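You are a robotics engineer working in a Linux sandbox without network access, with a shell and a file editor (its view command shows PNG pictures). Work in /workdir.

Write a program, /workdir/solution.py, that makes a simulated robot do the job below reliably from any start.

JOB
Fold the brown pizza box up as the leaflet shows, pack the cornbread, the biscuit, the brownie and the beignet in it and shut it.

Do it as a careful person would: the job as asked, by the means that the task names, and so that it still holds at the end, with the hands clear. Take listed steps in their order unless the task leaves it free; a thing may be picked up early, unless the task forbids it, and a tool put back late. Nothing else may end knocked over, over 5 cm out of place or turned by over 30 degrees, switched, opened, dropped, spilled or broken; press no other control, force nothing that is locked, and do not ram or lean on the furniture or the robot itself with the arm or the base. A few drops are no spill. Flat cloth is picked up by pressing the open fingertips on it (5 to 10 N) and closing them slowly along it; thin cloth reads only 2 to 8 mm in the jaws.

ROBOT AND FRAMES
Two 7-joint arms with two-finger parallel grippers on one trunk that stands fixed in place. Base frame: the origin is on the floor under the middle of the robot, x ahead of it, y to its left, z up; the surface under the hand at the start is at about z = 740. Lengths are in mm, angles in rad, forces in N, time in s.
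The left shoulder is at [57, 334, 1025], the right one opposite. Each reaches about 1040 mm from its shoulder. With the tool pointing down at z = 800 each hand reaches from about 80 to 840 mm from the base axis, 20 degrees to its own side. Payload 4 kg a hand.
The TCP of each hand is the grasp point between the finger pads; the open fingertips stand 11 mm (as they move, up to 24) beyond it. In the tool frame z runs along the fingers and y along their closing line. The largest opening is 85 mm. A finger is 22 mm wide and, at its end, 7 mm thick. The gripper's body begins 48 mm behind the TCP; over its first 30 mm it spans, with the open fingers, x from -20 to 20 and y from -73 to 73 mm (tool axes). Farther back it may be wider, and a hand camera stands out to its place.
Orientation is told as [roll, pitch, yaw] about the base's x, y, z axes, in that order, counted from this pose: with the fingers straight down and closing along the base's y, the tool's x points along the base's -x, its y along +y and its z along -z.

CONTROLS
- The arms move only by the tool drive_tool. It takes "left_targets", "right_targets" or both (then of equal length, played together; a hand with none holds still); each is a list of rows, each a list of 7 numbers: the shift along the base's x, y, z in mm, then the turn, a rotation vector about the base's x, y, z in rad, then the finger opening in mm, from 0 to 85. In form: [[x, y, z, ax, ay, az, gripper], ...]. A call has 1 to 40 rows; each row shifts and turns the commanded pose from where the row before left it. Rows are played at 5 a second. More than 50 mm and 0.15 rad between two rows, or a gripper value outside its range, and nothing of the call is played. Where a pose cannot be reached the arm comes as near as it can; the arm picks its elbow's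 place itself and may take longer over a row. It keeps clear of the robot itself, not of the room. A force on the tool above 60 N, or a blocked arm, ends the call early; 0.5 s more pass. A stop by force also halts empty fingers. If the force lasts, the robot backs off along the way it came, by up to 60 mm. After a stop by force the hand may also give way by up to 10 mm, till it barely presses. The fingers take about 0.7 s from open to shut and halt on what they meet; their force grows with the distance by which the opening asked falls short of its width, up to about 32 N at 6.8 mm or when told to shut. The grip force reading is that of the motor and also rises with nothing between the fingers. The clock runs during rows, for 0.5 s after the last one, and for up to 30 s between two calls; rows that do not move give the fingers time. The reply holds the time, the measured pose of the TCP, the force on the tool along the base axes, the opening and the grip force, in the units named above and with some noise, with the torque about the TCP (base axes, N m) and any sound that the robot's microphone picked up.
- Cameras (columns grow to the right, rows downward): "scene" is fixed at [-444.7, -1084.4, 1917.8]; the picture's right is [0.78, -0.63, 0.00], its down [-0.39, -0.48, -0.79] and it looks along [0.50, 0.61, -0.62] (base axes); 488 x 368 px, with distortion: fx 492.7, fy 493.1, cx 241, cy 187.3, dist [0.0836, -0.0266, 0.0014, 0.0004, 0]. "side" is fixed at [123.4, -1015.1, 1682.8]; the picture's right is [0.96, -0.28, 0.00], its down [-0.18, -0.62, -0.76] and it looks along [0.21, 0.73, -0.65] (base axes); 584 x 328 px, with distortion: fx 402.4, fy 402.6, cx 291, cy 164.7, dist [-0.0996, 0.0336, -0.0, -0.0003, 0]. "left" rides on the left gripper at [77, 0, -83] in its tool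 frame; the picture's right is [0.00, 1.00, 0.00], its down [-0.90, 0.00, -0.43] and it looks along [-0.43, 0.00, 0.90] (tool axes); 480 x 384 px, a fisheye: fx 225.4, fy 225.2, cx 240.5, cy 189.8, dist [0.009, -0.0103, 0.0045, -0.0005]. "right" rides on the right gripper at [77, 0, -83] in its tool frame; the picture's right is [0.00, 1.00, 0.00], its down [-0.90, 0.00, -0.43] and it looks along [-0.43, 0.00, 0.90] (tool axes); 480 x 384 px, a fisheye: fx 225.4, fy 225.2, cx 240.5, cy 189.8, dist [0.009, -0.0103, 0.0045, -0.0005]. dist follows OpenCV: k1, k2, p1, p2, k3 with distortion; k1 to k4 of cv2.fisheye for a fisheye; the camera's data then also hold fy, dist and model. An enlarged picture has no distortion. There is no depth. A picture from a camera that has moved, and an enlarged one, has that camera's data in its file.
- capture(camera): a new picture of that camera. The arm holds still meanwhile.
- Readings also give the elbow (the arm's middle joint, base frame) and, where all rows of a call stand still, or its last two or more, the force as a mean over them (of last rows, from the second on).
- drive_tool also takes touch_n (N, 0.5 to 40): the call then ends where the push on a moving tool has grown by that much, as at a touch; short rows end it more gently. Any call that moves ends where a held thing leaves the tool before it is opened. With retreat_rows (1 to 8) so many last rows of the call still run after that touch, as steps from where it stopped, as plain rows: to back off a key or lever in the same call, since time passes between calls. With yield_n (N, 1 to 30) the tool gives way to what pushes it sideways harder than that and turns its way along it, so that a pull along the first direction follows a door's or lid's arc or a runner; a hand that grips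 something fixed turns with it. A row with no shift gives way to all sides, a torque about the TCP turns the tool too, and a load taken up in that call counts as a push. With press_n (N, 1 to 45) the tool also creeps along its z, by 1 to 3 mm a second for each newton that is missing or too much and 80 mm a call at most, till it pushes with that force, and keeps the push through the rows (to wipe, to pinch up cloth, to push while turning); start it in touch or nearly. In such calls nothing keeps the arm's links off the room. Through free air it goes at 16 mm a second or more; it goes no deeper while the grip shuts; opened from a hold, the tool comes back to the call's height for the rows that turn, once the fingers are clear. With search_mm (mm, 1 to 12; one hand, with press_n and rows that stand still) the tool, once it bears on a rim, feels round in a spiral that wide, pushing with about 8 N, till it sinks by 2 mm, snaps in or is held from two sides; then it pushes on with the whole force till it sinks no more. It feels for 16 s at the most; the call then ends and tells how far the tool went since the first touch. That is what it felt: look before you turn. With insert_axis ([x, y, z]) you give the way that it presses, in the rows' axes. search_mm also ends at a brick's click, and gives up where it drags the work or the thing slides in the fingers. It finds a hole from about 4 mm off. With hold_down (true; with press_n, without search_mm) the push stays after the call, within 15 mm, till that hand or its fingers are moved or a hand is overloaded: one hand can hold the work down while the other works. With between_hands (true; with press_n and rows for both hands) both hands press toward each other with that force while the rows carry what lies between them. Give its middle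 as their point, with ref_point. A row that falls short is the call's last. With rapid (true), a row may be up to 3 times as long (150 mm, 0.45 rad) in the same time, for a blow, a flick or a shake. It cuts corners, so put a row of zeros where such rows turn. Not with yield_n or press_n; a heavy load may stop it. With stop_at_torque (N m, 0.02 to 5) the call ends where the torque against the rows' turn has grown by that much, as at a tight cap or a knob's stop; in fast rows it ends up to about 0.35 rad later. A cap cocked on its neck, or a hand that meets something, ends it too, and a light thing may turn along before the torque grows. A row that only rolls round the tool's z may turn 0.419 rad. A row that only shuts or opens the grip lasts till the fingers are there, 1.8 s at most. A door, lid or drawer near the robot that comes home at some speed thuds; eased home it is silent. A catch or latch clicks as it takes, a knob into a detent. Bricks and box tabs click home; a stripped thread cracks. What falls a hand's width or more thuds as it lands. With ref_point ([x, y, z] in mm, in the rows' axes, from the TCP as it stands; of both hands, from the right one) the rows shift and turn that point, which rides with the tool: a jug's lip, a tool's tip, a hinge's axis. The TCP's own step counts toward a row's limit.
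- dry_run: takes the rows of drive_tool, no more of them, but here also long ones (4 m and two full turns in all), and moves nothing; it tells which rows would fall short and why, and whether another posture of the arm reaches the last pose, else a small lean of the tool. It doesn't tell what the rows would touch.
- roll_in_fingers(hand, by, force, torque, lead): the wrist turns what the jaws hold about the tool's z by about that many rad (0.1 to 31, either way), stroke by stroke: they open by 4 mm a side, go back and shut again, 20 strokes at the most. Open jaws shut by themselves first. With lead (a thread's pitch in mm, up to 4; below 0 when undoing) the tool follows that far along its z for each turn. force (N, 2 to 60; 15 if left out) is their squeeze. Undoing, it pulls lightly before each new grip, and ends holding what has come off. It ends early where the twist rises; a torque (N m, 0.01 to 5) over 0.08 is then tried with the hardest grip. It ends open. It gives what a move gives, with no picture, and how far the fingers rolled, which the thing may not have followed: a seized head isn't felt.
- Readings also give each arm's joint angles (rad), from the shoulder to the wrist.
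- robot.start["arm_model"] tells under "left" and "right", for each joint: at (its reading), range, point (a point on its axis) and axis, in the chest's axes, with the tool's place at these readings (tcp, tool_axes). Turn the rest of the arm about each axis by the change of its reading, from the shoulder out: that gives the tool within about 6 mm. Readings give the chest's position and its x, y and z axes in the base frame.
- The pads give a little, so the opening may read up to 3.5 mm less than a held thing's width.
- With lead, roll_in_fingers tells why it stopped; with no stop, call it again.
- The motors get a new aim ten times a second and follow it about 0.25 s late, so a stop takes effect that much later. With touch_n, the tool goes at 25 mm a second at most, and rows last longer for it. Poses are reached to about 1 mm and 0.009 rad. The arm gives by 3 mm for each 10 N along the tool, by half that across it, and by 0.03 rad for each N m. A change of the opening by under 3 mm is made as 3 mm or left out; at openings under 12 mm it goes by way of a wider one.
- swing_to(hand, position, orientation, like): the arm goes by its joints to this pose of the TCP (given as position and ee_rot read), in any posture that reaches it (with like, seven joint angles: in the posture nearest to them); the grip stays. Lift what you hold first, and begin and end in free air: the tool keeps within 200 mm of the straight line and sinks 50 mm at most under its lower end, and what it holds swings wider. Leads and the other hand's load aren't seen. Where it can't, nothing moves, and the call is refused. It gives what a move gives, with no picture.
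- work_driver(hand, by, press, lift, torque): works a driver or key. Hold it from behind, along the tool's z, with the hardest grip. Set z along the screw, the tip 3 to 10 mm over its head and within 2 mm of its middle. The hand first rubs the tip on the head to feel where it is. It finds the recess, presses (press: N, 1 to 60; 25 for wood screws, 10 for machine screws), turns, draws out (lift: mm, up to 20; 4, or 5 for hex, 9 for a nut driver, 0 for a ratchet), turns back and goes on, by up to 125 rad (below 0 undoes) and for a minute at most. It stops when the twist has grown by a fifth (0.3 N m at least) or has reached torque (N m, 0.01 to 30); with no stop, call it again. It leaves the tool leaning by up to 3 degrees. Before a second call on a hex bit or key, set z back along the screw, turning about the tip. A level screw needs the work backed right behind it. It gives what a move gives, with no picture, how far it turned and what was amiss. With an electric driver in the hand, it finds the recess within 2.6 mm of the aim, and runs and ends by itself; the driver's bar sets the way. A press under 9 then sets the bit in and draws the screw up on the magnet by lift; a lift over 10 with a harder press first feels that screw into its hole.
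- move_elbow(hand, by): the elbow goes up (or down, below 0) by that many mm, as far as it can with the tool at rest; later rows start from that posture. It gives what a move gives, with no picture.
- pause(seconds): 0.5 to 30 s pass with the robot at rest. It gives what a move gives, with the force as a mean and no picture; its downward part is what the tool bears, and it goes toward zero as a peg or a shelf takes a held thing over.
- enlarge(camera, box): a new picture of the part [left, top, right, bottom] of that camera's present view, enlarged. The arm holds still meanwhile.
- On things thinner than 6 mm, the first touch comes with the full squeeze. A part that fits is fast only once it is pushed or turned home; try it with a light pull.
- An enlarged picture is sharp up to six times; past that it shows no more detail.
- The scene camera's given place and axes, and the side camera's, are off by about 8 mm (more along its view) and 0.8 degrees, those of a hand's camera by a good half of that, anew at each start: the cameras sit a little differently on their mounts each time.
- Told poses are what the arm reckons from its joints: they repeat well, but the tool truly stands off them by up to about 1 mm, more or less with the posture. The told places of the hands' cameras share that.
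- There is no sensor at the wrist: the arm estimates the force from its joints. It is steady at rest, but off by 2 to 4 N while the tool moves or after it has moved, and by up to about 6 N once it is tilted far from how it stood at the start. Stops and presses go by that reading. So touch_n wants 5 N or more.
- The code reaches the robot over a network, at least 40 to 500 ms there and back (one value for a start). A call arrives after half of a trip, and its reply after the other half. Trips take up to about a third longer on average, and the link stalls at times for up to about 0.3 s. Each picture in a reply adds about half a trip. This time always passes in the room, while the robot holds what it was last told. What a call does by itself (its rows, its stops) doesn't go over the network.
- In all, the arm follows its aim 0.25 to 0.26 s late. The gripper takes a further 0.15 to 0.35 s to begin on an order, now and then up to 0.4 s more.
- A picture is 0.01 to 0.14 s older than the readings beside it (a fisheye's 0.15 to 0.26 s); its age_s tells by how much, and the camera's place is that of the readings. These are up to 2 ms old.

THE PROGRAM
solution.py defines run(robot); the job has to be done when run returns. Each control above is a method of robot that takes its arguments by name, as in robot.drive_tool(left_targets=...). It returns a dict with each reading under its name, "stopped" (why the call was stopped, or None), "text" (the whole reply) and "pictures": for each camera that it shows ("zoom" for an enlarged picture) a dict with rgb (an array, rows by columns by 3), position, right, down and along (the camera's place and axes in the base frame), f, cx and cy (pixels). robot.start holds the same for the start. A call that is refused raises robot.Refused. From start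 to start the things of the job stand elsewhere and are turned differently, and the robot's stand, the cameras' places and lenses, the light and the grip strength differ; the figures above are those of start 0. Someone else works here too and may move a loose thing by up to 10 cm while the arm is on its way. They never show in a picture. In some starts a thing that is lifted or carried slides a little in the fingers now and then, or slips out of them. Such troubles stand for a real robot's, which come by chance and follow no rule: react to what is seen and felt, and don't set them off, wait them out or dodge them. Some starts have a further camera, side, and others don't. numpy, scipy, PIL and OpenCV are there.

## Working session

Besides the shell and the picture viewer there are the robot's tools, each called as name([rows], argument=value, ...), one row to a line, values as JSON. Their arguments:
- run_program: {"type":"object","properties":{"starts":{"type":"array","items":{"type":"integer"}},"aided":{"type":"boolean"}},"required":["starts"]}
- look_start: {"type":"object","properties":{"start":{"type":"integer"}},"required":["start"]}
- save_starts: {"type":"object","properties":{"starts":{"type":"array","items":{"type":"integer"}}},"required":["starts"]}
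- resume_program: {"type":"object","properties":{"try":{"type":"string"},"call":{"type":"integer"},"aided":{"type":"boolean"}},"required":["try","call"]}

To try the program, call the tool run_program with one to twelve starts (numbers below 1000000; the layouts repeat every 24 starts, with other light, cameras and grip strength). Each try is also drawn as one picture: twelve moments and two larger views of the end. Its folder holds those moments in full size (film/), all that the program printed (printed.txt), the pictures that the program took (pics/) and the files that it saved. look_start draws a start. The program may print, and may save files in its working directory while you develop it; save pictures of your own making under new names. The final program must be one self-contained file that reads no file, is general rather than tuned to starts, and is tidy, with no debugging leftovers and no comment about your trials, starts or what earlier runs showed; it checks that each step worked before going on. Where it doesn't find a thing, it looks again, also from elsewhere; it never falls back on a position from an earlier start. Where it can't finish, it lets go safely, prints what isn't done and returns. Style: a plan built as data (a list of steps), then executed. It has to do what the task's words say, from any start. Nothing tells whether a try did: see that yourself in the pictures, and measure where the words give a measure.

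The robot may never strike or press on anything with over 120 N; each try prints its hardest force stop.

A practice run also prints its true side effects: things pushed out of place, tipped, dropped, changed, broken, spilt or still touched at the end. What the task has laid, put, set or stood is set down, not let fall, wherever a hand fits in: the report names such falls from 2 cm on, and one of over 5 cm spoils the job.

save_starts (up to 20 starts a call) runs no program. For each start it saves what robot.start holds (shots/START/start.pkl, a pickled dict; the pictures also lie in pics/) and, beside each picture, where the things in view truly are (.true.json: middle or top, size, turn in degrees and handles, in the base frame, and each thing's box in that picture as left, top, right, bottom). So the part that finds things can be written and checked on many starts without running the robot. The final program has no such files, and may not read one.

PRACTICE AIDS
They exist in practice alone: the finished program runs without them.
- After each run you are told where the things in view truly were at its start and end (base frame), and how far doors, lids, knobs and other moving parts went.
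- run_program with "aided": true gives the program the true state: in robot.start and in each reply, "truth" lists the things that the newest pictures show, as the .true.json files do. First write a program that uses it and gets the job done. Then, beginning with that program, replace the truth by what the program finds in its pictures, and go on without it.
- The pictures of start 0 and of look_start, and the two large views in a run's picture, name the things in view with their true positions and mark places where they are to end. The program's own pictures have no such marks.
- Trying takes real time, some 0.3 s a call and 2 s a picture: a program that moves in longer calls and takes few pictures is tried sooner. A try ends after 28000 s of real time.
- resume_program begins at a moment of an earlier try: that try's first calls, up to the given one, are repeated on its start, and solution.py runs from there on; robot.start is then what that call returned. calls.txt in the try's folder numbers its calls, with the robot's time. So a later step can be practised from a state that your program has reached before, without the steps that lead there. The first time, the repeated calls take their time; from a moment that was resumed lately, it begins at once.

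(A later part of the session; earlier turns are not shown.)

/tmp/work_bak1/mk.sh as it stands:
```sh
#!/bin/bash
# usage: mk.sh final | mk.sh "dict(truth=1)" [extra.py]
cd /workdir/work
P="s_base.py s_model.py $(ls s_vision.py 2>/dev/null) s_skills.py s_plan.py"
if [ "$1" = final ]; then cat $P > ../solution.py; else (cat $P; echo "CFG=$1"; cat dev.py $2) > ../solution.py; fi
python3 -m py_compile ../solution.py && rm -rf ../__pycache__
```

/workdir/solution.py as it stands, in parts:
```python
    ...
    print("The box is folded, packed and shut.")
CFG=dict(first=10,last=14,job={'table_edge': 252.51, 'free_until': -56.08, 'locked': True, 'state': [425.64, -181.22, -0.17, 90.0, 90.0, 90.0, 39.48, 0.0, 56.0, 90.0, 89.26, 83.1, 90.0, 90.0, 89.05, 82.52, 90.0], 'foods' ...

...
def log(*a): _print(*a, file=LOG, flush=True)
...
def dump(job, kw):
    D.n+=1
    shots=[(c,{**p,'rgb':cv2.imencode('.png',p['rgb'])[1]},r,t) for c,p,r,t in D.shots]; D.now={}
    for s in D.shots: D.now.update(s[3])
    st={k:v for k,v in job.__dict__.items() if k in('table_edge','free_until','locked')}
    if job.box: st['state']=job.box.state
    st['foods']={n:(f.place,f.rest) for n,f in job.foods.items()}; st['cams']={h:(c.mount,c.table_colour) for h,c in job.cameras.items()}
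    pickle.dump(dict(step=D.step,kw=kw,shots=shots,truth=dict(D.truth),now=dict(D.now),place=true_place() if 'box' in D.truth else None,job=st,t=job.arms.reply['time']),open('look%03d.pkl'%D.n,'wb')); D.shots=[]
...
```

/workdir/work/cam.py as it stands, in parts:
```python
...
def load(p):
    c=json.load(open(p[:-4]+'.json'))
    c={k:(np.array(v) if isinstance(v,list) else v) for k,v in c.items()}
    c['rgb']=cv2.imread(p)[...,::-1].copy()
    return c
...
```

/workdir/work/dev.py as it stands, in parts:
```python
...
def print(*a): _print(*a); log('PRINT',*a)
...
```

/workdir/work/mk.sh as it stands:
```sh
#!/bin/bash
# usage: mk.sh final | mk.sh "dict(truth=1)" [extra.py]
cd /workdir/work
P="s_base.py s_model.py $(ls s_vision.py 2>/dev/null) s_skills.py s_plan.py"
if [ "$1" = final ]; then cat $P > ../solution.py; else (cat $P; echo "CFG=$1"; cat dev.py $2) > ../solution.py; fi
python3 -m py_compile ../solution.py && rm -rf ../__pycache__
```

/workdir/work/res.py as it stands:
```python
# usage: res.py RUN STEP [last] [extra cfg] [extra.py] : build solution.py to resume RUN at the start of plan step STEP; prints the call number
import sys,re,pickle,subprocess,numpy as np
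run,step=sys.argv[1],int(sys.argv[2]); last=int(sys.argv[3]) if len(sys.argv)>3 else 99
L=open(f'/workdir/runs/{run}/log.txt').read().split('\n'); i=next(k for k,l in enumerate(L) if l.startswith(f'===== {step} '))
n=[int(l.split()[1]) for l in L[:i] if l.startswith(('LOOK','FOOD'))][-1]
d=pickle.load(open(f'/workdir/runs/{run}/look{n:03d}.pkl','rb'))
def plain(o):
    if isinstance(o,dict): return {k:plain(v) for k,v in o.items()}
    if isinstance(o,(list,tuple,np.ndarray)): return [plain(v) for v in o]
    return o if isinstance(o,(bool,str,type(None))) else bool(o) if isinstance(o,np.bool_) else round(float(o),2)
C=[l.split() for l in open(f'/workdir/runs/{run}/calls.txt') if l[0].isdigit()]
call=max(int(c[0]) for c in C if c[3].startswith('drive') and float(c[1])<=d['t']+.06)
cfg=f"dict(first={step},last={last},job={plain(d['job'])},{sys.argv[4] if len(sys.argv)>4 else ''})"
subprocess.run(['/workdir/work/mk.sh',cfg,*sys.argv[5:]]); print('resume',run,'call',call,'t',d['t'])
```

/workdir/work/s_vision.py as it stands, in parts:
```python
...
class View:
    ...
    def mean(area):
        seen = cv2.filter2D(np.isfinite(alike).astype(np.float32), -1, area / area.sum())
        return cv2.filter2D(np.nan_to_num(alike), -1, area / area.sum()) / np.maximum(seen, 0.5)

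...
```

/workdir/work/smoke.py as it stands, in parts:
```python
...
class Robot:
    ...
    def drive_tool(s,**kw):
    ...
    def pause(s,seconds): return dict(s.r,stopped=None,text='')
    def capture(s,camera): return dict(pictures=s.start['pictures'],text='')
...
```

```bash
cd /workdir/runs; python3 - <<'E'
import numpy as np
T=np.array([float(l.split()[1]) for l in open('041_start73/calls.txt') if l[0].isdigit()]); print(len(T))
d=np.diff(T)[-400:]
c=d[1::2].reshape(10,20); o=d[0::2].reshape(10,20)
for k in range(10): print((1,2,3,4,6)[k%5],np.sort(c[k]).round(1))
print(np.unique(o.round(1),return_counts=True))
E
```

```text
402
1 [1.4 1.4 1.4 1.4 1.4 1.4 1.4 1.4 1.4 1.4 1.4 1.4 1.4 1.4 1.5 1.5 1.5 1.5
 1.5 1.5]
2 [1.1 1.1 1.1 1.2 1.2 1.6 1.6 1.6 1.6 1.6 1.6 1.6 1.6 1.6 1.6 1.6 1.7 1.7
 1.7 1.7]
3 [1.3 1.3 1.3 1.3 1.3 1.3 1.3 1.3 1.3 1.3 1.3 1.3 1.3 1.3 1.3 1.3 1.3 1.3
 1.4 1.4]
4 [1.5 1.5 1.5 1.5 1.5 1.5 1.5 1.5 1.5 1.5 1.5 1.5 1.5 1.5 1.5 1.6 1.6 1.6
 1.6 1.6]
6 [1.9 1.9 1.9 1.9 1.9 1.9 1.9 1.9 1.9 1.9 1.9 1.9 1.9 1.9 1.9 2.  2.  2.
 2.  2. ]
1 [1.4 1.4 1.4 1.4 1.4 1.4 1.4 1.4 1.4 1.4 1.5 1.5 1.5 1.5 1.5 1.5 1.5 1.5
 1.5 1.5]
2 [1.1 1.2 1.6 1.6 1.6 1.6 1.6 1.6 1.6 1.6 1.6 1.6 1.7 1.7 1.7 1.7 1.7 1.7
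 1.7 1.7]
3 [1.3 1.3 1.3 1.3 1.3 1.3 1.3 1.3 1.3 1.3 1.3 1.3 1.3 1.3 1.3 1.3 1.3 1.4
 1.4 1.4]
4 [1.5 1.5 1.5 1.5 1.5 1.5 1.5 1.5 1.5 1.5 1.5 1.5 1.5 1.5 1.5 1.6 1.6 1.6
 1.6 1.6]
6 [1.9 1.9 1.9 1.9 1.9 1.9 1.9 1.9 1.9 1.9 1.9 1.9 1.9 1.9 2.  2.  2.  2.
 2.  2. ]
(array([1.5, 1.6, 1.7, 1.9, 2. , 2.1, 2.2, 2.3, 2.5]), array([73, 27,  1, 47, 22, 15, 10,  4,  1]))
```

```bash
cd /workdir/work; cat > xg.py <<'E'

def grasp(arms, opening):
    r=arms.robot.r
    def row(o,dz=0): return [0,0,dz,0,0,0,float(o)]
    def go(rows,**k): return r.drive_tool(left_targets=rows,**k)
    film=[]
    for i in range(6):
        go([row(55)]*3); r.pause(seconds=.5)
        q=go([row(43,.7),row(43,-.7),row(43,0)][:2+i%2])
        P=[r.capture(camera='left')['pictures']['left']['rgb'] for k in range(7)]; p=r.pause(seconds=1)
        film.append(P); log('XX film',q['left_gripper_width'],q['left_grasp_force'],'->',p['left_gripper_width'],p['left_grasp_force'],'%.1f'%(p['time']-q['time']))
    pickle.dump(film,open('film.pkl','wb'))
    V={'base':lambda:[go([row(43)]*10)],'step6':lambda:[go([row(49.5)]*3),go([row(43)]*10)],'ramp1':lambda:[go([row(o) for o in range(54,43,-1)]+[row(43)]*10)],
       'ramp3':lambda:[go([row(o) for o in (52,49,46)]+[row(43)]*10)],'moving':lambda:[go([row(43,.6*(-1)**k) for k in range(10)])],'o45':lambda:[go([row(45)]*10)],
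       'two':lambda:[go([row(46.6)]*3),go([row(43.4)]*10)],'one':lambda:[go([row(43)])],'o44':lambda:[go([row(44)]*10)],'rapid':lambda:[go([row(43)]*10,rapid=True)]}
    out={k:[] for k in V}
    for i in range(8):
      for k,f in V.items():
        go([row(55)]*3); q=f()[-1]; p=r.pause(seconds=1)
        out[k].append(f"{p['left_gripper_width']}/{p['left_grasp_force']:.0f}"+('!' if q['stopped'] else ''))
    for k in V: log('XX',k,*out[k])
    go([row(66)]*3); raise SystemExit
E
python3 res.py 037_start73 10 14 "" xg.py; sed -i 's/first=10/first=12/' ../solution.py
```

```text
resume 037_start73 call 449 t 891.0
```

resume_program(try="037_start73", call=449)

```text
start 73: the program ran to its end; ended at 1509 s after 332 calls; force stops 0; side effects: none; picture: runs/043_start73/film.png
truly, at the start (base frame, mm): brown pizza box middle [494.0, -295.0, 741.0], turned 151.0 degrees; cornbread middle [327.0, 97.0, 764.0], turned -77.0 degrees; brown pizza box inside top [493.0, -296.0, 743.0], turned 151.0 degrees; biscuit middle [340.0, 13.0, 765.0], turned -81.0 degrees; brownie middle [411.0, 110.0, 762.0], turned -84.0 degrees; beignet middle [424.0, 26.0, 764.0], turned -74.0 degrees; box leaflet middle [591.0, 148.0, 873.0], turned -91.0 degrees; blue serving board middle [376.0, 61.0, 745.0], turned -81.0 degrees; brown pizza box back wall middle [436.0, -399.0, 741.0], turned to -0.0 degrees (shut 90.0, open 0.0); brown pizza box right side middle [394.0, -239.0, 741.0], turned to -0.0 degrees (shut 90.0, open 0.0); brown pizza box right back ear middle [337.0, -342.0, 741.0], turned to 0.0 degrees (shut 90.0, open 0.0); brown pizza box left side middle [593.0, -350.0, 741.0], turned to -0.0 degrees (shut 90.0, open 0.0); brown pizza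 box left back ear middle [536.0, -453.0, 741.0], turned to 0.0 degrees (shut 90.0, open 0.0); brown pizza box front wall middle [551.0, -190.0, 741.0], turned to -0.0 degrees (shut 90.0, open 0.0); brown pizza box right front ear middle [451.0, -136.0, 741.0], turned to -0.0 degrees (shut 90.0, open 0.0); brown pizza box lid middle [381.0, -499.0, 741.0], turned to 0.0 degrees (shut 90.0, open 0.0)
truly, at the end (base frame, mm): brown pizza box middle [426.0, -182.0, 741.0], turned 180.0 degrees; cornbread middle [327.0, 97.0, 764.0], turned -77.0 degrees; brown pizza box inside top [426.0, -184.0, 743.0], turned 180.0 degrees; biscuit middle [340.0, 13.0, 765.0], turned -81.0 degrees; brownie middle [410.0, 110.0, 762.0], turned -86.0 degrees; beignet middle [424.0, 26.0, 764.0], turned -74.0 degrees; blue serving board middle [376.0, 61.0, 745.0], turned -81.0 degrees; brown pizza box lid flap middle [424.0, -449.0, 908.0], turned to 53.9 degrees (shut 90.0, open 0.0); box leaflet middle [591.0, 148.0, 873.0], turned -91.0 degrees; brown pizza box wall top middle [426.0, -94.0, 797.0], turned to 85.1 degrees (shut 90.0, open 0.0); brown pizza box inner wall middle [426.0, -98.0, 770.0], turned to 94.1 degrees (shut 90.0, open 0.0); brown pizza box left front ear middle [484.0, -94.0, 770.0], turned to 89.6 degrees (shut 90.0, open 0.0); brown pizza box lid middle [424.0, -385.0, 829.0], turned to 5.6 degrees (shut 90.0, open 0.0); brown pizza box left lid wing middle [507.0, -374.0, 848.0], turned to 87.3 degrees (shut 90.0, open 0.0); brown pizza box right lid wing middle [342.0, -373.0, 848.0], turned to 89.1 degrees (shut 90.0, open 0.0); brown pizza box right side middle [339.0, -182.0, 769.0], turned to 88.9 degrees (shut 90.0, open 0.0)
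truly, parts that move: brown pizza box back wall turns from 90 (shut) to 0 (open) degrees: -0 at the start, -0 to 34.9 on the way, 34.9 at the end; brown pizza box right side turns from 90 (shut) to 0 (open) degrees: -0 at the start, -0 to 88.9 on the way, 88.9 at the end; brown pizza box right back ear turns from 90 (shut) to 0 (open) degrees: 0 at the start, 0 to 84.3 on the way, 84.3 at the end; brown pizza box left side turns from 90 (shut) to 0 (open) degrees: -0 at the start, -0 to 88.9 on the way, 88.9 at the end; brown pizza box left back ear turns from 90 (shut) to 0 (open) degrees: 0 at the start, 0 to 84.3 on the way, 84.3 at the end; brown pizza box front wall turns from 90 (shut) to 0 (open) degrees: -0 at the start, -0 to 89.5 on the way, 89.5 at the end; brown pizza box right front ear turns from 90 (shut) to 0 (open) degrees: -0 at the start, -0 to -0 on the way, -0 at the end; brown pizza box lid turns from 90 (shut) to 0 (open) degrees: 0 at the start, 0 to 5.6 on the way, 5.6 at the end
```

```bash
cd /workdir/runs; R=$(ls -d 0[34]* | tail -1); grep -h "^XX\|Error" $R/log.txt | cut -c1-200; python3 - <<E
import pickle,numpy as np
for P in pickle.load(open('$R/film.pkl','rb')):
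    o=[]
    for im in P:
        g=im[305:330].astype(float).max(2).mean(0); t=(g[225:255].mean()+g[150:185].min())/2
        l=240-np.argmax(g[240::-1]<t); r=240+np.argmax(g[240:]<t); o.append(r-l)
    print(o)
E
```

```text
XX film 43.2 1.2 -> 43.2 1.0 4.1
XX film 43.6 0.8 -> 43.6 0.7 4.0
XX film 42.0 2.2 -> 42.0 1.8 4.0
XX film 43.2 1.1 -> 43.2 1.1 4.0
XX film 42.0 1.9 -> 42.0 2.1 4.0
XX film 43.2 1.0 -> 43.2 1.7 4.0
XX base 42.0/2 41.6/1 41.6/2 43.6/0 43.2/1 43.2/1 43.6/1 43.2/1
XX step6 43.6/1 41.6/2 41.6/1 43.6/0 43.6/1 43.6/2 43.6/1 43.6/1
XX ramp1 42.8/1 42.0/1 43.6/1! 43.6/0 42.8/1 44.4/0 42.8/1 44.4/0
XX ramp3 43.6/2 42.8/1 43.6/0 43.2/0 43.2/1 43.6/0 43.2/1 43.6/0
XX moving 42.4/1 43.6/1 43.2/1 43.2/1 43.2/1 43.6/0 43.6/2 43.6/0
XX o45 45.6/1 45.2/0 44.8/0 45.2/0 45.2/0 44.8/0 45.2/0 44.8/0
XX two 42.8/1 43.2/1 44.0/0 43.6/1 43.6/1 43.6/0 43.6/1 43.6/0
XX one 43.2/2 41.6/1 43.2/1 43.6/1 43.6/1 43.2/1 43.6/0 43.2/1
XX o44 44.8/0! 44.8/1 44.4/0 44.8/0 44.8/0 44.0/0 43.6/0 44.0/0
XX rapid 41.6/0 41.2/1 43.6/1 43.2/0 43.2/1 43.2/1 43.2/2 43.2/2
[np.int64(101), np.int64(101), np.int64(101), np.int64(101), np.int64(101), np.int64(101), np.int64(101)]
[np.int64(101), np.int64(101), np.int64(101), np.int64(101), np.int64(101), np.int64(101), np.int64(101)]
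[np.int64(98), np.int64(98), np.int64(99), np.int64(99), np.int64(99), np.int64(99), np.int64(99)]
[np.int64(101), np.int64(101), np.int64(101), np.int64(101), np.int64(101), np.int64(101), np.int64(101)]
[np.int64(94), np.int64(98), np.int64(98), np.int64(98), np.int64(98), np.int64(99), np.int64(98)]
[np.int64(101), np.int64(101), np.int64(101), np.int64(101), np.int64(101), np.int64(101), np.int64(101)]
```

```bash
cd /workdir/work; ls -la; wc -l s_*.py; cat mk.sh
```

```text
total 27040
drwxr-xr-x 3 agent agent    4096 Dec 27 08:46 .
drwxr-xr-x 7 agent agent    4096 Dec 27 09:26 ..
-rwxr-xr-x 1 agent agent     126 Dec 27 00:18 b.sh
-rw-r--r-- 1 agent agent    2702 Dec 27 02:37 back.py
drwxr-xr-x 2 agent agent    4096 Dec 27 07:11 bak
-rw-r--r-- 1 agent agent     899 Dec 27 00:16 cam.py
-rw-r--r-- 1 agent agent    2011 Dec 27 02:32 cr.py
-rw-r--r-- 1 agent agent    7933 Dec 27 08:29 dev.py
-rw-r--r-- 1 agent agent     976 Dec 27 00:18 e1.py
-rw-r--r-- 1 agent agent    1268 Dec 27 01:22 e10.py
-rw-r--r-- 1 agent agent    1142 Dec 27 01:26 e11.py
-rw-r--r-- 1 agent agent     795 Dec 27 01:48 e12.py
-rw-r--r-- 1 agent agent      71 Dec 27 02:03 e13.py
-rw-r--r-- 1 agent agent     554 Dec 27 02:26 e14.py
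-rw-r--r-- 1 agent agent     859 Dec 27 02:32 e15.py
-rw-r--r-- 1 agent agent      96 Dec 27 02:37 e16.py
-rw-r--r-- 1 agent agent    1556 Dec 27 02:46 e17.py
-rw-r--r-- 1 agent agent    1580 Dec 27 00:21 e2.py
-rw-r--r-- 1 agent agent    1288 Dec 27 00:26 e3.py
-rw-r--r-- 1 agent agent    1480 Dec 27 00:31 e4.py
-rw-r--r-- 1 agent agent     670 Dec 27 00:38 e5.py
-rw-r--r-- 1 agent agent    1500 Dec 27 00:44 e6.py
-rw-r--r-- 1 agent agent     748 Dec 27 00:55 e7.py
-rw-r--r-- 1 agent agent    1116 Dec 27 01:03 e8.py
-rw-r--r-- 1 agent agent    1371 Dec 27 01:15 e9.py
-rw-r--r-- 1 agent agent     477 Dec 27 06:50 f1.py
-rw-r--r-- 1 agent agent    1705 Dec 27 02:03 front.py
-rw-r--r-- 1 agent agent    1569 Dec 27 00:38 gm.py
-rw-r--r-- 1 agent agent 1887262 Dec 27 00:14 leaf1.png
-rw-r--r-- 1 agent agent 1265610 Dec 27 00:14 leaf2.png
-rw-r--r-- 1 agent agent  967316 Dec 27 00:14 leaf3.png
-rw-r--r-- 1 agent agent    7112 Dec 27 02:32 lib.py
-rw-r--r-- 1 agent agent     728 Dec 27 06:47 lifts.py
-rw-r--r-- 1 agent agent 1477088 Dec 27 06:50 m.png
-rw-r--r-- 1 agent agent 1423268 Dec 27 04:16 m2.png
-rw-r--r-- 1 agent agent 3018712 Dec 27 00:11 m_left0.png
-rw-r--r-- 1 agent agent 3068250 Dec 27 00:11 m_left1.png
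-rw-r--r-- 1 agent agent 3108604 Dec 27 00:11 m_right0.png
-rw-r--r-- 1 agent agent 3014442 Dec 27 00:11 m_right1.png
-rw-r--r-- 1 agent agent 3147212 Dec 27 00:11 m_scene0.png
-rw-r--r-- 1 agent agent 3142898 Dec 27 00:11 m_scene1.png
-rwxr-xr-x 1 agent agent     340 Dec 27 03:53 mk.sh
-rw-r--r-- 1 agent agent     987 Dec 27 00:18 mont.py
-rw-r--r-- 1 agent agent     656 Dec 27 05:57 mv.py
-rw-r--r-- 1 agent agent 1839547 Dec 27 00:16 ortho.png
-rw-r--r-- 1 agent agent     786 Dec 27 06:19 ov.py
-rwxr-xr-x 1 agent agent     137 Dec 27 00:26 p.sh
-rw-r--r-- 1 agent agent    1183 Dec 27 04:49 res.py
-rw-r--r-- 1 agent agent   10263 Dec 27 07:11 s_base.py
-rw-r--r-- 1 agent agent    4044 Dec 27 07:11 s_model.py
-rw-r--r-- 1 agent agent    5749 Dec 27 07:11 s_plan.py
-rw-r--r-- 1 agent agent   20639 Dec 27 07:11 s_skills.py
-rw-r--r-- 1 agent agent   17285 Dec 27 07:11 s_vision.py
-rw-r--r-- 1 agent agent    2014 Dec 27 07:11 smoke.py
-rw-r--r-- 1 agent agent    3478 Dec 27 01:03 st.py
-rw-r--r-- 1 agent agent    3829 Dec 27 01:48 st2.py
-rw-r--r-- 1 agent agent     467 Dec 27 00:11 summ.py
-rw-r--r-- 1 agent agent     751 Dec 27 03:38 tab.py
-rw-r--r-- 1 agent agent     866 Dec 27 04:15 tab2.py
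-rw-r--r-- 1 agent agent    1055 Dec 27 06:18 tab3.py
-rw-r--r-- 1 agent agent     736 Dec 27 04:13 v1.py
-rw-r--r-- 1 agent agent    2074 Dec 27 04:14 v2.py
-rw-r--r-- 1 agent agent    1747 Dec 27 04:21 v3.py
-rw-r--r-- 1 agent agent     594 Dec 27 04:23 v4.py
-rw-r--r-- 1 agent agent     911 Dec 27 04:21 v5.py
-rw-r--r-- 1 agent agent     834 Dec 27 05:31 v6.py
-rw-r--r-- 1 agent agent    1115 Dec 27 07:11 v7.py
-rw-r--r-- 1 agent agent     719 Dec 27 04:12 vd.py
-rw-r--r-- 1 agent agent    1370 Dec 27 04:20 vl.py
-rw-r--r-- 1 agent agent    1412 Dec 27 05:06 x1.py
-rw-r--r-- 1 agent agent     500 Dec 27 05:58 x2.py
-rw-r--r-- 1 agent agent     600 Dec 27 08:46 xa.py
-rw-r--r-- 1 agent agent    1423 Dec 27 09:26 xg.py
  239 s_base.py
   93 s_model.py
  125 s_plan.py
  450 s_skills.py
  341 s_vision.py
 1248 total
#!/bin/bash
# usage: mk.sh final | mk.sh "dict(truth=1)" [extra.py]
cd /workdir/work
P="s_base.py s_model.py $(ls s_vision.py 2>/dev/null) s_skills.py s_plan.py"
if [ "$1" = final ]; then cat $P > ../solution.py; else (cat $P; echo "CFG=$1"; cat dev.py $2) > ../solution.py; fi
python3 -m py_compile ../solution.py && rm -rf ../__pycache__
```

```bash
cd /workdir/work; cat s_base.py s_model.py
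```

```text
"""Fold a pizza box from its flat blank, pack four pastries in it and shut the lid.

Lengths are in mm and angles in degrees. The box frame has its origin on the table under
the middle of the box's floor: u runs across the box, away from the robot, v runs along it
toward the front wall, and z is up.
"""
import re
from collections import namedtuple

import cv2
import numpy as np
from scipy.spatial.transform import Rotation

TABLE = 740.0
X, Y, Z = np.eye(3)
HANDS = ("left", "right")
OTHER = {"left": "right", "right": "left"}
SIDE = {"left": 1, "right": -1}
WORK_YAW = {"left": 270, "right": 90}  # closing along u, cameras facing away from each other
SHOULDER = {"left": np.array([60, 330, 1025.0]), "right": np.array([60, -330, 1025.0])}
WRIST_TO_TIP = 334
REACH = (290, 695)  # of the wrist from the shoulder
FULL_STRETCH = 712
MOST_GIVE = 27  # an arm held back further than this counts as blocked
FINGERS_DOWN = np.diag([-1.0, 1.0, -1.0])

Pose = namedtuple("Pose", "position axes opening")


class Trouble(Exception):
    """A step cannot go on as planned."""


# ---------------------------------------------------------------- geometry

def sin(angle):
    return np.sin(np.radians(angle))


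def cos(angle):
    return np.cos(np.radians(angle))


def wrap(angle, period=360):
    return (angle + period / 2) % period - period / 2


def turn(axis, angle):
    return Rotation.from_rotvec(np.radians(angle) * np.asarray(axis, float)).as_matrix()


def tool(yaw, lean_u=0, lean_v=0):
    """Tool axes: fingers down, turned by yaw, the wrist leaning toward +u and +v."""
    return turn(Y, lean_u) @ turn(X, -lean_v) @ turn(Z, yaw) @ FINGERS_DOWN


def tip_length(opening):
    """How far the fingertips stand beyond the TCP."""
    return np.sqrt(57.1 ** 2 - (opening / 2 - 4.9) ** 2) - 32.5


class Frame:
    """A place and a heading on the table."""

    def __init__(self, x=0.0, y=0.0, yaw=0.0):
        self.place = np.array([x, y, yaw], float)

    @property
    def axes(self):
        return turn(Z, self.place[2])

    @property
    def origin(self):
        return np.array([self.place[0], self.place[1], TABLE])

    def world(self, points):
        return self.origin + np.asarray(points, float) @ self.axes.T

    def local(self, points):
        return (np.asarray(points, float) - self.origin) @ self.axes

    def tip(self, point, axes, opening=0, offset=(0, 0, 0)):
        """The pose that puts the middle of the fingertips, plus a tool offset, at a point."""
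        axes = self.axes @ axes
        lever = np.array([0, 0, tip_length(opening)]) + offset
        return Pose(self.world(point) - axes @ lever, axes, opening)

    def to_wrist(self, hand, point, axes):
        return self.world(np.asarray(point, float) - axes[:, 2] * WRIST_TO_TIP) - SHOULDER[hand]

    def beyond_reach(self, hand, point, axes):
        span = np.linalg.norm(self.to_wrist(hand, point, axes))
        return max(span - REACH[1], REACH[0] - span, 0)

    def reachable(self, hand, points, axes):
        """These tool axes, leaned no more than the arm needs to reach all the points."""
        for _ in range(40):
            spans = sorted((self.to_wrist(hand, p, axes) for p in points), key=np.linalg.norm)
            if np.linalg.norm(spans[-1]) > REACH[1]:
                toward = -spans[-1]
            elif np.linalg.norm(spans[0]) < REACH[0]:
                toward = spans[0]
            else:
                break
            axis = np.cross(Z, toward @ self.axes)
            axes = turn(axis / np.linalg.norm(axis), 1) @ axes
        return axes


# ---------------------------------------------------------------- arms

class Arms:
    """Drives both hands through absolute poses and keeps the commanded ones."""

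    def __init__(self, robot):
        self.robot = robot
        self.reply = robot.start
        self.clicks = 0
        self.aim = {hand: self.measured(hand) for hand in HANDS}

    def measured(self, hand):
        axes = Rotation.from_euler("xyz", self.reply[hand + "_ee_rot"]).as_matrix() @ FINGERS_DOWN
        opening = float(np.clip(self.reply[hand + "_gripper_width"], 0, 85))
        return Pose(np.array(self.reply[hand + "_position"], float), axes, opening)

    def force(self, hand):
        return np.array(self.reply[hand + "_ft_force"], float)

    def adopt(self, hand):
        """Count further moves from where the hand really is."""
        self.aim[hand] = self.measured(hand)._replace(opening=self.aim[hand].opening)

    def shifted(self, hand, shift):
        return self.aim[hand]._replace(position=self.aim[hand].position + shift)

    def raised(self, hand, height):
        """The hand's pose moved straight up until its fingertips are this high."""
        aim = self.aim[hand]
        tip = aim.position + aim.axes[:, 2] * tip_length(aim.opening)
        return self.shifted(hand, Z * max(TABLE + height - tip[2], 0))

    def follow(self, step=40, still=0, touch=None, **paths):
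        """Play a pose or a list of poses for each hand, at most `step` mm in a row."""
        paths = {hand: [path] if isinstance(path, Pose) else path for hand, path in paths.items()}
        rows, legs = {hand: [] for hand in paths}, []
        for leg, poses in enumerate(zip(*paths.values())):
            moves = [(pose.position - self.aim[hand].position,
                      Rotation.from_matrix(pose.axes @ self.aim[hand].axes.T).as_rotvec())
                     for hand, pose in zip(paths, poses)]
            count = max(int(max(np.linalg.norm(shift) / step, np.linalg.norm(spin) / 0.14)) + 1
                        for shift, spin in moves)
            legs += [leg] * count
            for hand, pose, move in zip(paths, poses, moves):
                rows[hand] += [[*(np.concatenate(move) / count).tolist(), float(pose.opening)]] * count
                self.aim[hand] = pose
        for hand in paths:
            rows[hand] += [[0, 0, 0, 0, 0, 0, float(self.aim[hand].opening)]] * still
        for first in range(0, len(legs) + still, 40):
            targets = {hand + "_targets": rows[hand][first:first + 40] for hand in paths}
            self.note(self.robot.drive_tool(**targets, **({"touch_n": touch} if touch else {})))
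            if self.reply["stopped"]:
                whole = {hand: paths.get(hand, [self.aim[hand]] * (leg + 1)) for hand in HANDS}
                for hand in HANDS:
                    self.adopt(hand)
                slip = re.search(r"row (\d+).*left the tool", self.reply["stopped"])
                if not slip:
                    raise Trouble(self.reply["stopped"])
                # Card that brushes past the jaws is told as a slip too: go on, the next look will tell.
                leg = legs[min(first + int(slip[1]), len(legs)) - 1]
                return self.follow(step, still, touch, **{hand: path[leg:] for hand, path in whole.items()})
        for hand in paths:
            if hand + " hand out of reach" in self.reply["text"]:
                self.adopt(hand)

    def travel(self, step=40, **paths):
        """Move through free air and make sure of arriving."""
        goals = {hand: path if isinstance(path, Pose) else path[-1] for hand, path in paths.items()}
        for way in (paths, goals, goals):
            self.follow(step, 1, **way)
            for hand in goals:
                self.adopt(hand)
            if all(np.linalg.norm(self.aim[hand].position - goal.position) < 5 for hand, goal in goals.items()):
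                return
        raise Trouble("a hand cannot reach its place")

    def press(self, forces, **others):
        """From 15 mm above a surface, push straight down on it with each hand's force."""
        idle = {hand: self.force(hand) for hand in forces}

        def lowered(hand, depth, relief=0):
            inward = (SHOULDER[hand] - self.aim[hand].position) * (1, 1, 0)
            span = np.linalg.norm(inward)
            sag = np.interp(span, [350, 800], [0, 0.3])  # a stretched arm gives outward as it gives upward
            return self.shifted(hand, depth * (sag * inward / span - Z) + relief)

        self.follow(4, **{hand: self.shifted(hand, -17 * Z) for hand in forces}, **others)
        for _ in range(4):
            moves = {}
            for hand, force in forces.items():
                push = self.force(hand) - idle[hand]
                give = self.measured(hand).position[2] - self.aim[hand].position[2]
                depth = np.clip((force - push[2]) / np.clip(push[2] / max(give, 2), 1.1, 3), -10, min(MOST_GIVE - give, 12))
                if abs(push[2] - force) > 1.5 + 0.07 * force and abs(depth) > 0.5:
                    moves[hand] = lowered(hand, depth, push * (0.2, 0.2, 0))
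            if moves:
                self.follow(4, **moves)

    def set_opening(self, hand, opening):
        self.follow(still=3, **{hand: self.aim[hand]._replace(opening=opening)})

    def let_go(self, hand, opening):
        self.set_opening(hand, opening)
        self.adopt(hand)

    def unwind(self, hand, yaw):
        """Turn a hand that points down to this yaw, the way round that frees its last joint."""
        aim = self.aim[hand]
        now = np.degrees(np.arctan2(-aim.axes[0, 1], aim.axes[1, 1]))
        joint = np.degrees(self.reply[hand + "_joint angles"][6])
        by = min(wrap(yaw - now) + np.array([-360, 0, 360]), key=lambda d: abs(joint - SIDE[hand] * d))
        self.travel(**{hand: [Pose(aim.position, tool(now + by * k / 3), 0) for k in (1, 2, 3)]})

    def untwist(self, hand):
        """Swing an arm whose shoulder faces backward into the usual posture, high above the table."""
        if abs(self.reply[hand + "_joint angles"][0]) > 1.6:
            self.travel(**{hand: Frame().tip((370, 300 * SIDE[hand], 340), self.aim[hand].axes)})
            self.note(self.robot.swing_to(
                hand=hand, position=list(self.reply[hand + "_position"]),
                orientation=list(self.reply[hand + "_ee_rot"]), like=[0, 0.2, 0, 1.6, 0, 1.3, 0]))
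            self.adopt(hand)

    def wait(self, seconds):
        self.note(self.robot.pause(seconds=seconds))

    def note(self, reply):
        self.reply = reply
        self.clicks += sum(line.count("click") for line in reply["text"].splitlines() if line.startswith("heard"))


# ---------------------------------------------------------------- the box

CARD = 3.0
# A panel hinges on its parent along a line through `hinge`, square to `outward`.
# All are given as they lie in the flat blank.
Panel = namedtuple("Panel", "parent hinge outward outline")


def mirrored(half):
    return half + [(-u, v) for u, v in reversed(half)]


def blank():
    panels = {
        "floor": Panel(None, None, None, mirrored([(86.5, -91.5), (86.5, 91.5)])),
        "front wall": Panel("floor", (0, 91.5), (0, 1), mirrored([(85, 91.5), (85, 146.7)])),
        "wall top": Panel("front wall", (0, 146.7), (0, 1), mirrored([(85, 146.7), (85, 153.5)])),
        "inner wall": Panel("wall top", (0, 153.5), (0, 1), mirrored(
            [(84, 153.5), (81, 207), (63, 207), (62, 210), (32, 210), (31, 207)])),
        "back wall": Panel("floor", (0, -91.5), (0, -1), mirrored([(85, -146.5), (85, -91.5)])),
        "lid": Panel("back wall", (0, -146.5), (0, -1), mirrored([(82.4, -320), (82.4, -146.5)])),
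        "flap": Panel("lid", (0, -320), (0, -1), mirrored([(65.8, -367.3), (78, -320)])),
    }
    wing = [(82.4, -150), (90.7, -152), (104, -164.3), (119, -184.4), (129.4, -205), (129.4, -295.4), (82.4, -314)]
    ear = [(88, 88.3), (140, 88.3), (140, 128), (129.7, 148.6), (88, 148.6)]
    for side, s in (("near", -1), ("far", 1)):
        panels[side + " wall"] = Panel("floor", (86.5 * s, 0), (s, 0), [
            (86.5 * s, -88.3), (141.8 * s, -88.3), (141.8 * s, 88.3), (86.5 * s, 88.3)])
        panels[side + " wing"] = Panel("lid", (82.4 * s, 0), (s, 0), [(u * s, v) for u, v in wing])
        for end, e in (("back", -1), ("front", 1)):
            panels[f"{side} {end} ear"] = Panel(side + " wall", (0, 88.3 * e), (0, e),
                                                [(u * s, v * e) for u, v in ear])
    return panels


PANELS = blank()


class Box(Frame):
    """Where the box lies and how far each of its panels is folded."""

    def __init__(self, x=0.0, y=0.0, yaw=0.0):
        super().__init__(x, y, yaw)
        self.angles = {name: 0.0 for name, panel in PANELS.items() if panel.parent}

    @property
    def state(self):
        return np.array([*self.place, *self.angles.values()])

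    @state.setter
    def state(self, state):
        self.place = np.array(state[:3])
        self.angles = dict(zip(self.angles, state[3:]))

    def bends(self):
        """For each panel, the turn and shift from the flat blank to the base frame."""
        bends = {"floor": (self.axes, self.origin)}
        for name, angle in self.angles.items():
            panel = PANELS[name]
            axes, shift = bends[panel.parent]
            bend = turn((panel.outward[1], -panel.outward[0], 0), angle)
            hinge = np.array([*panel.hinge, CARD / 2])
            bends[name] = (axes @ bend, shift + axes @ (hinge - bend @ hinge))
        return bends


# ---------------------------------------------------------------- the food

BOARD = 10.0
# `corner` is a radius, `top` the top face's share of the width, `squeeze` how far the jaws
# shut beyond the width, and `spot` the place in the box.
Kind = namedtuple("Kind", "size corner top tone squeeze spot")
FOODS = {
    "cornbread": Kind((48, 48, 28), 2, 1, (0.37, 0.08, 0.02), 2, (36, -38)),
    "biscuit": Kind((53, 53, 31), 26.5, 0.88, (0.27, 0.03, 0.03), 4, (-36, -38)),
    "brownie": Kind((50, 46, 24), 2, 1, (0.25, -0.13, -0.05), 4, (36, 35)),
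    "beignet": Kind((54, 54, 29), 15, 0.75, (0.08, 0.01, 0.06), 4, (-36, 35)),
}


class Food(Frame):
    """Where a pastry lies, and how high above the table it rests."""

    def __init__(self, name, x, y):
        super().__init__(x, y)
        self.kind, self.rest = FOODS[name], 0.0

    def distance(self, points):
        """How far points are from its outline, seen from above."""
        beyond = np.abs(self.local(points)[..., :2]) - np.array(self.kind.size[:2]) / 2 + self.kind.corner
        return np.linalg.norm(np.maximum(beyond, 0), axis=-1) + np.minimum(beyond.max(-1), 0) - self.kind.corner
```

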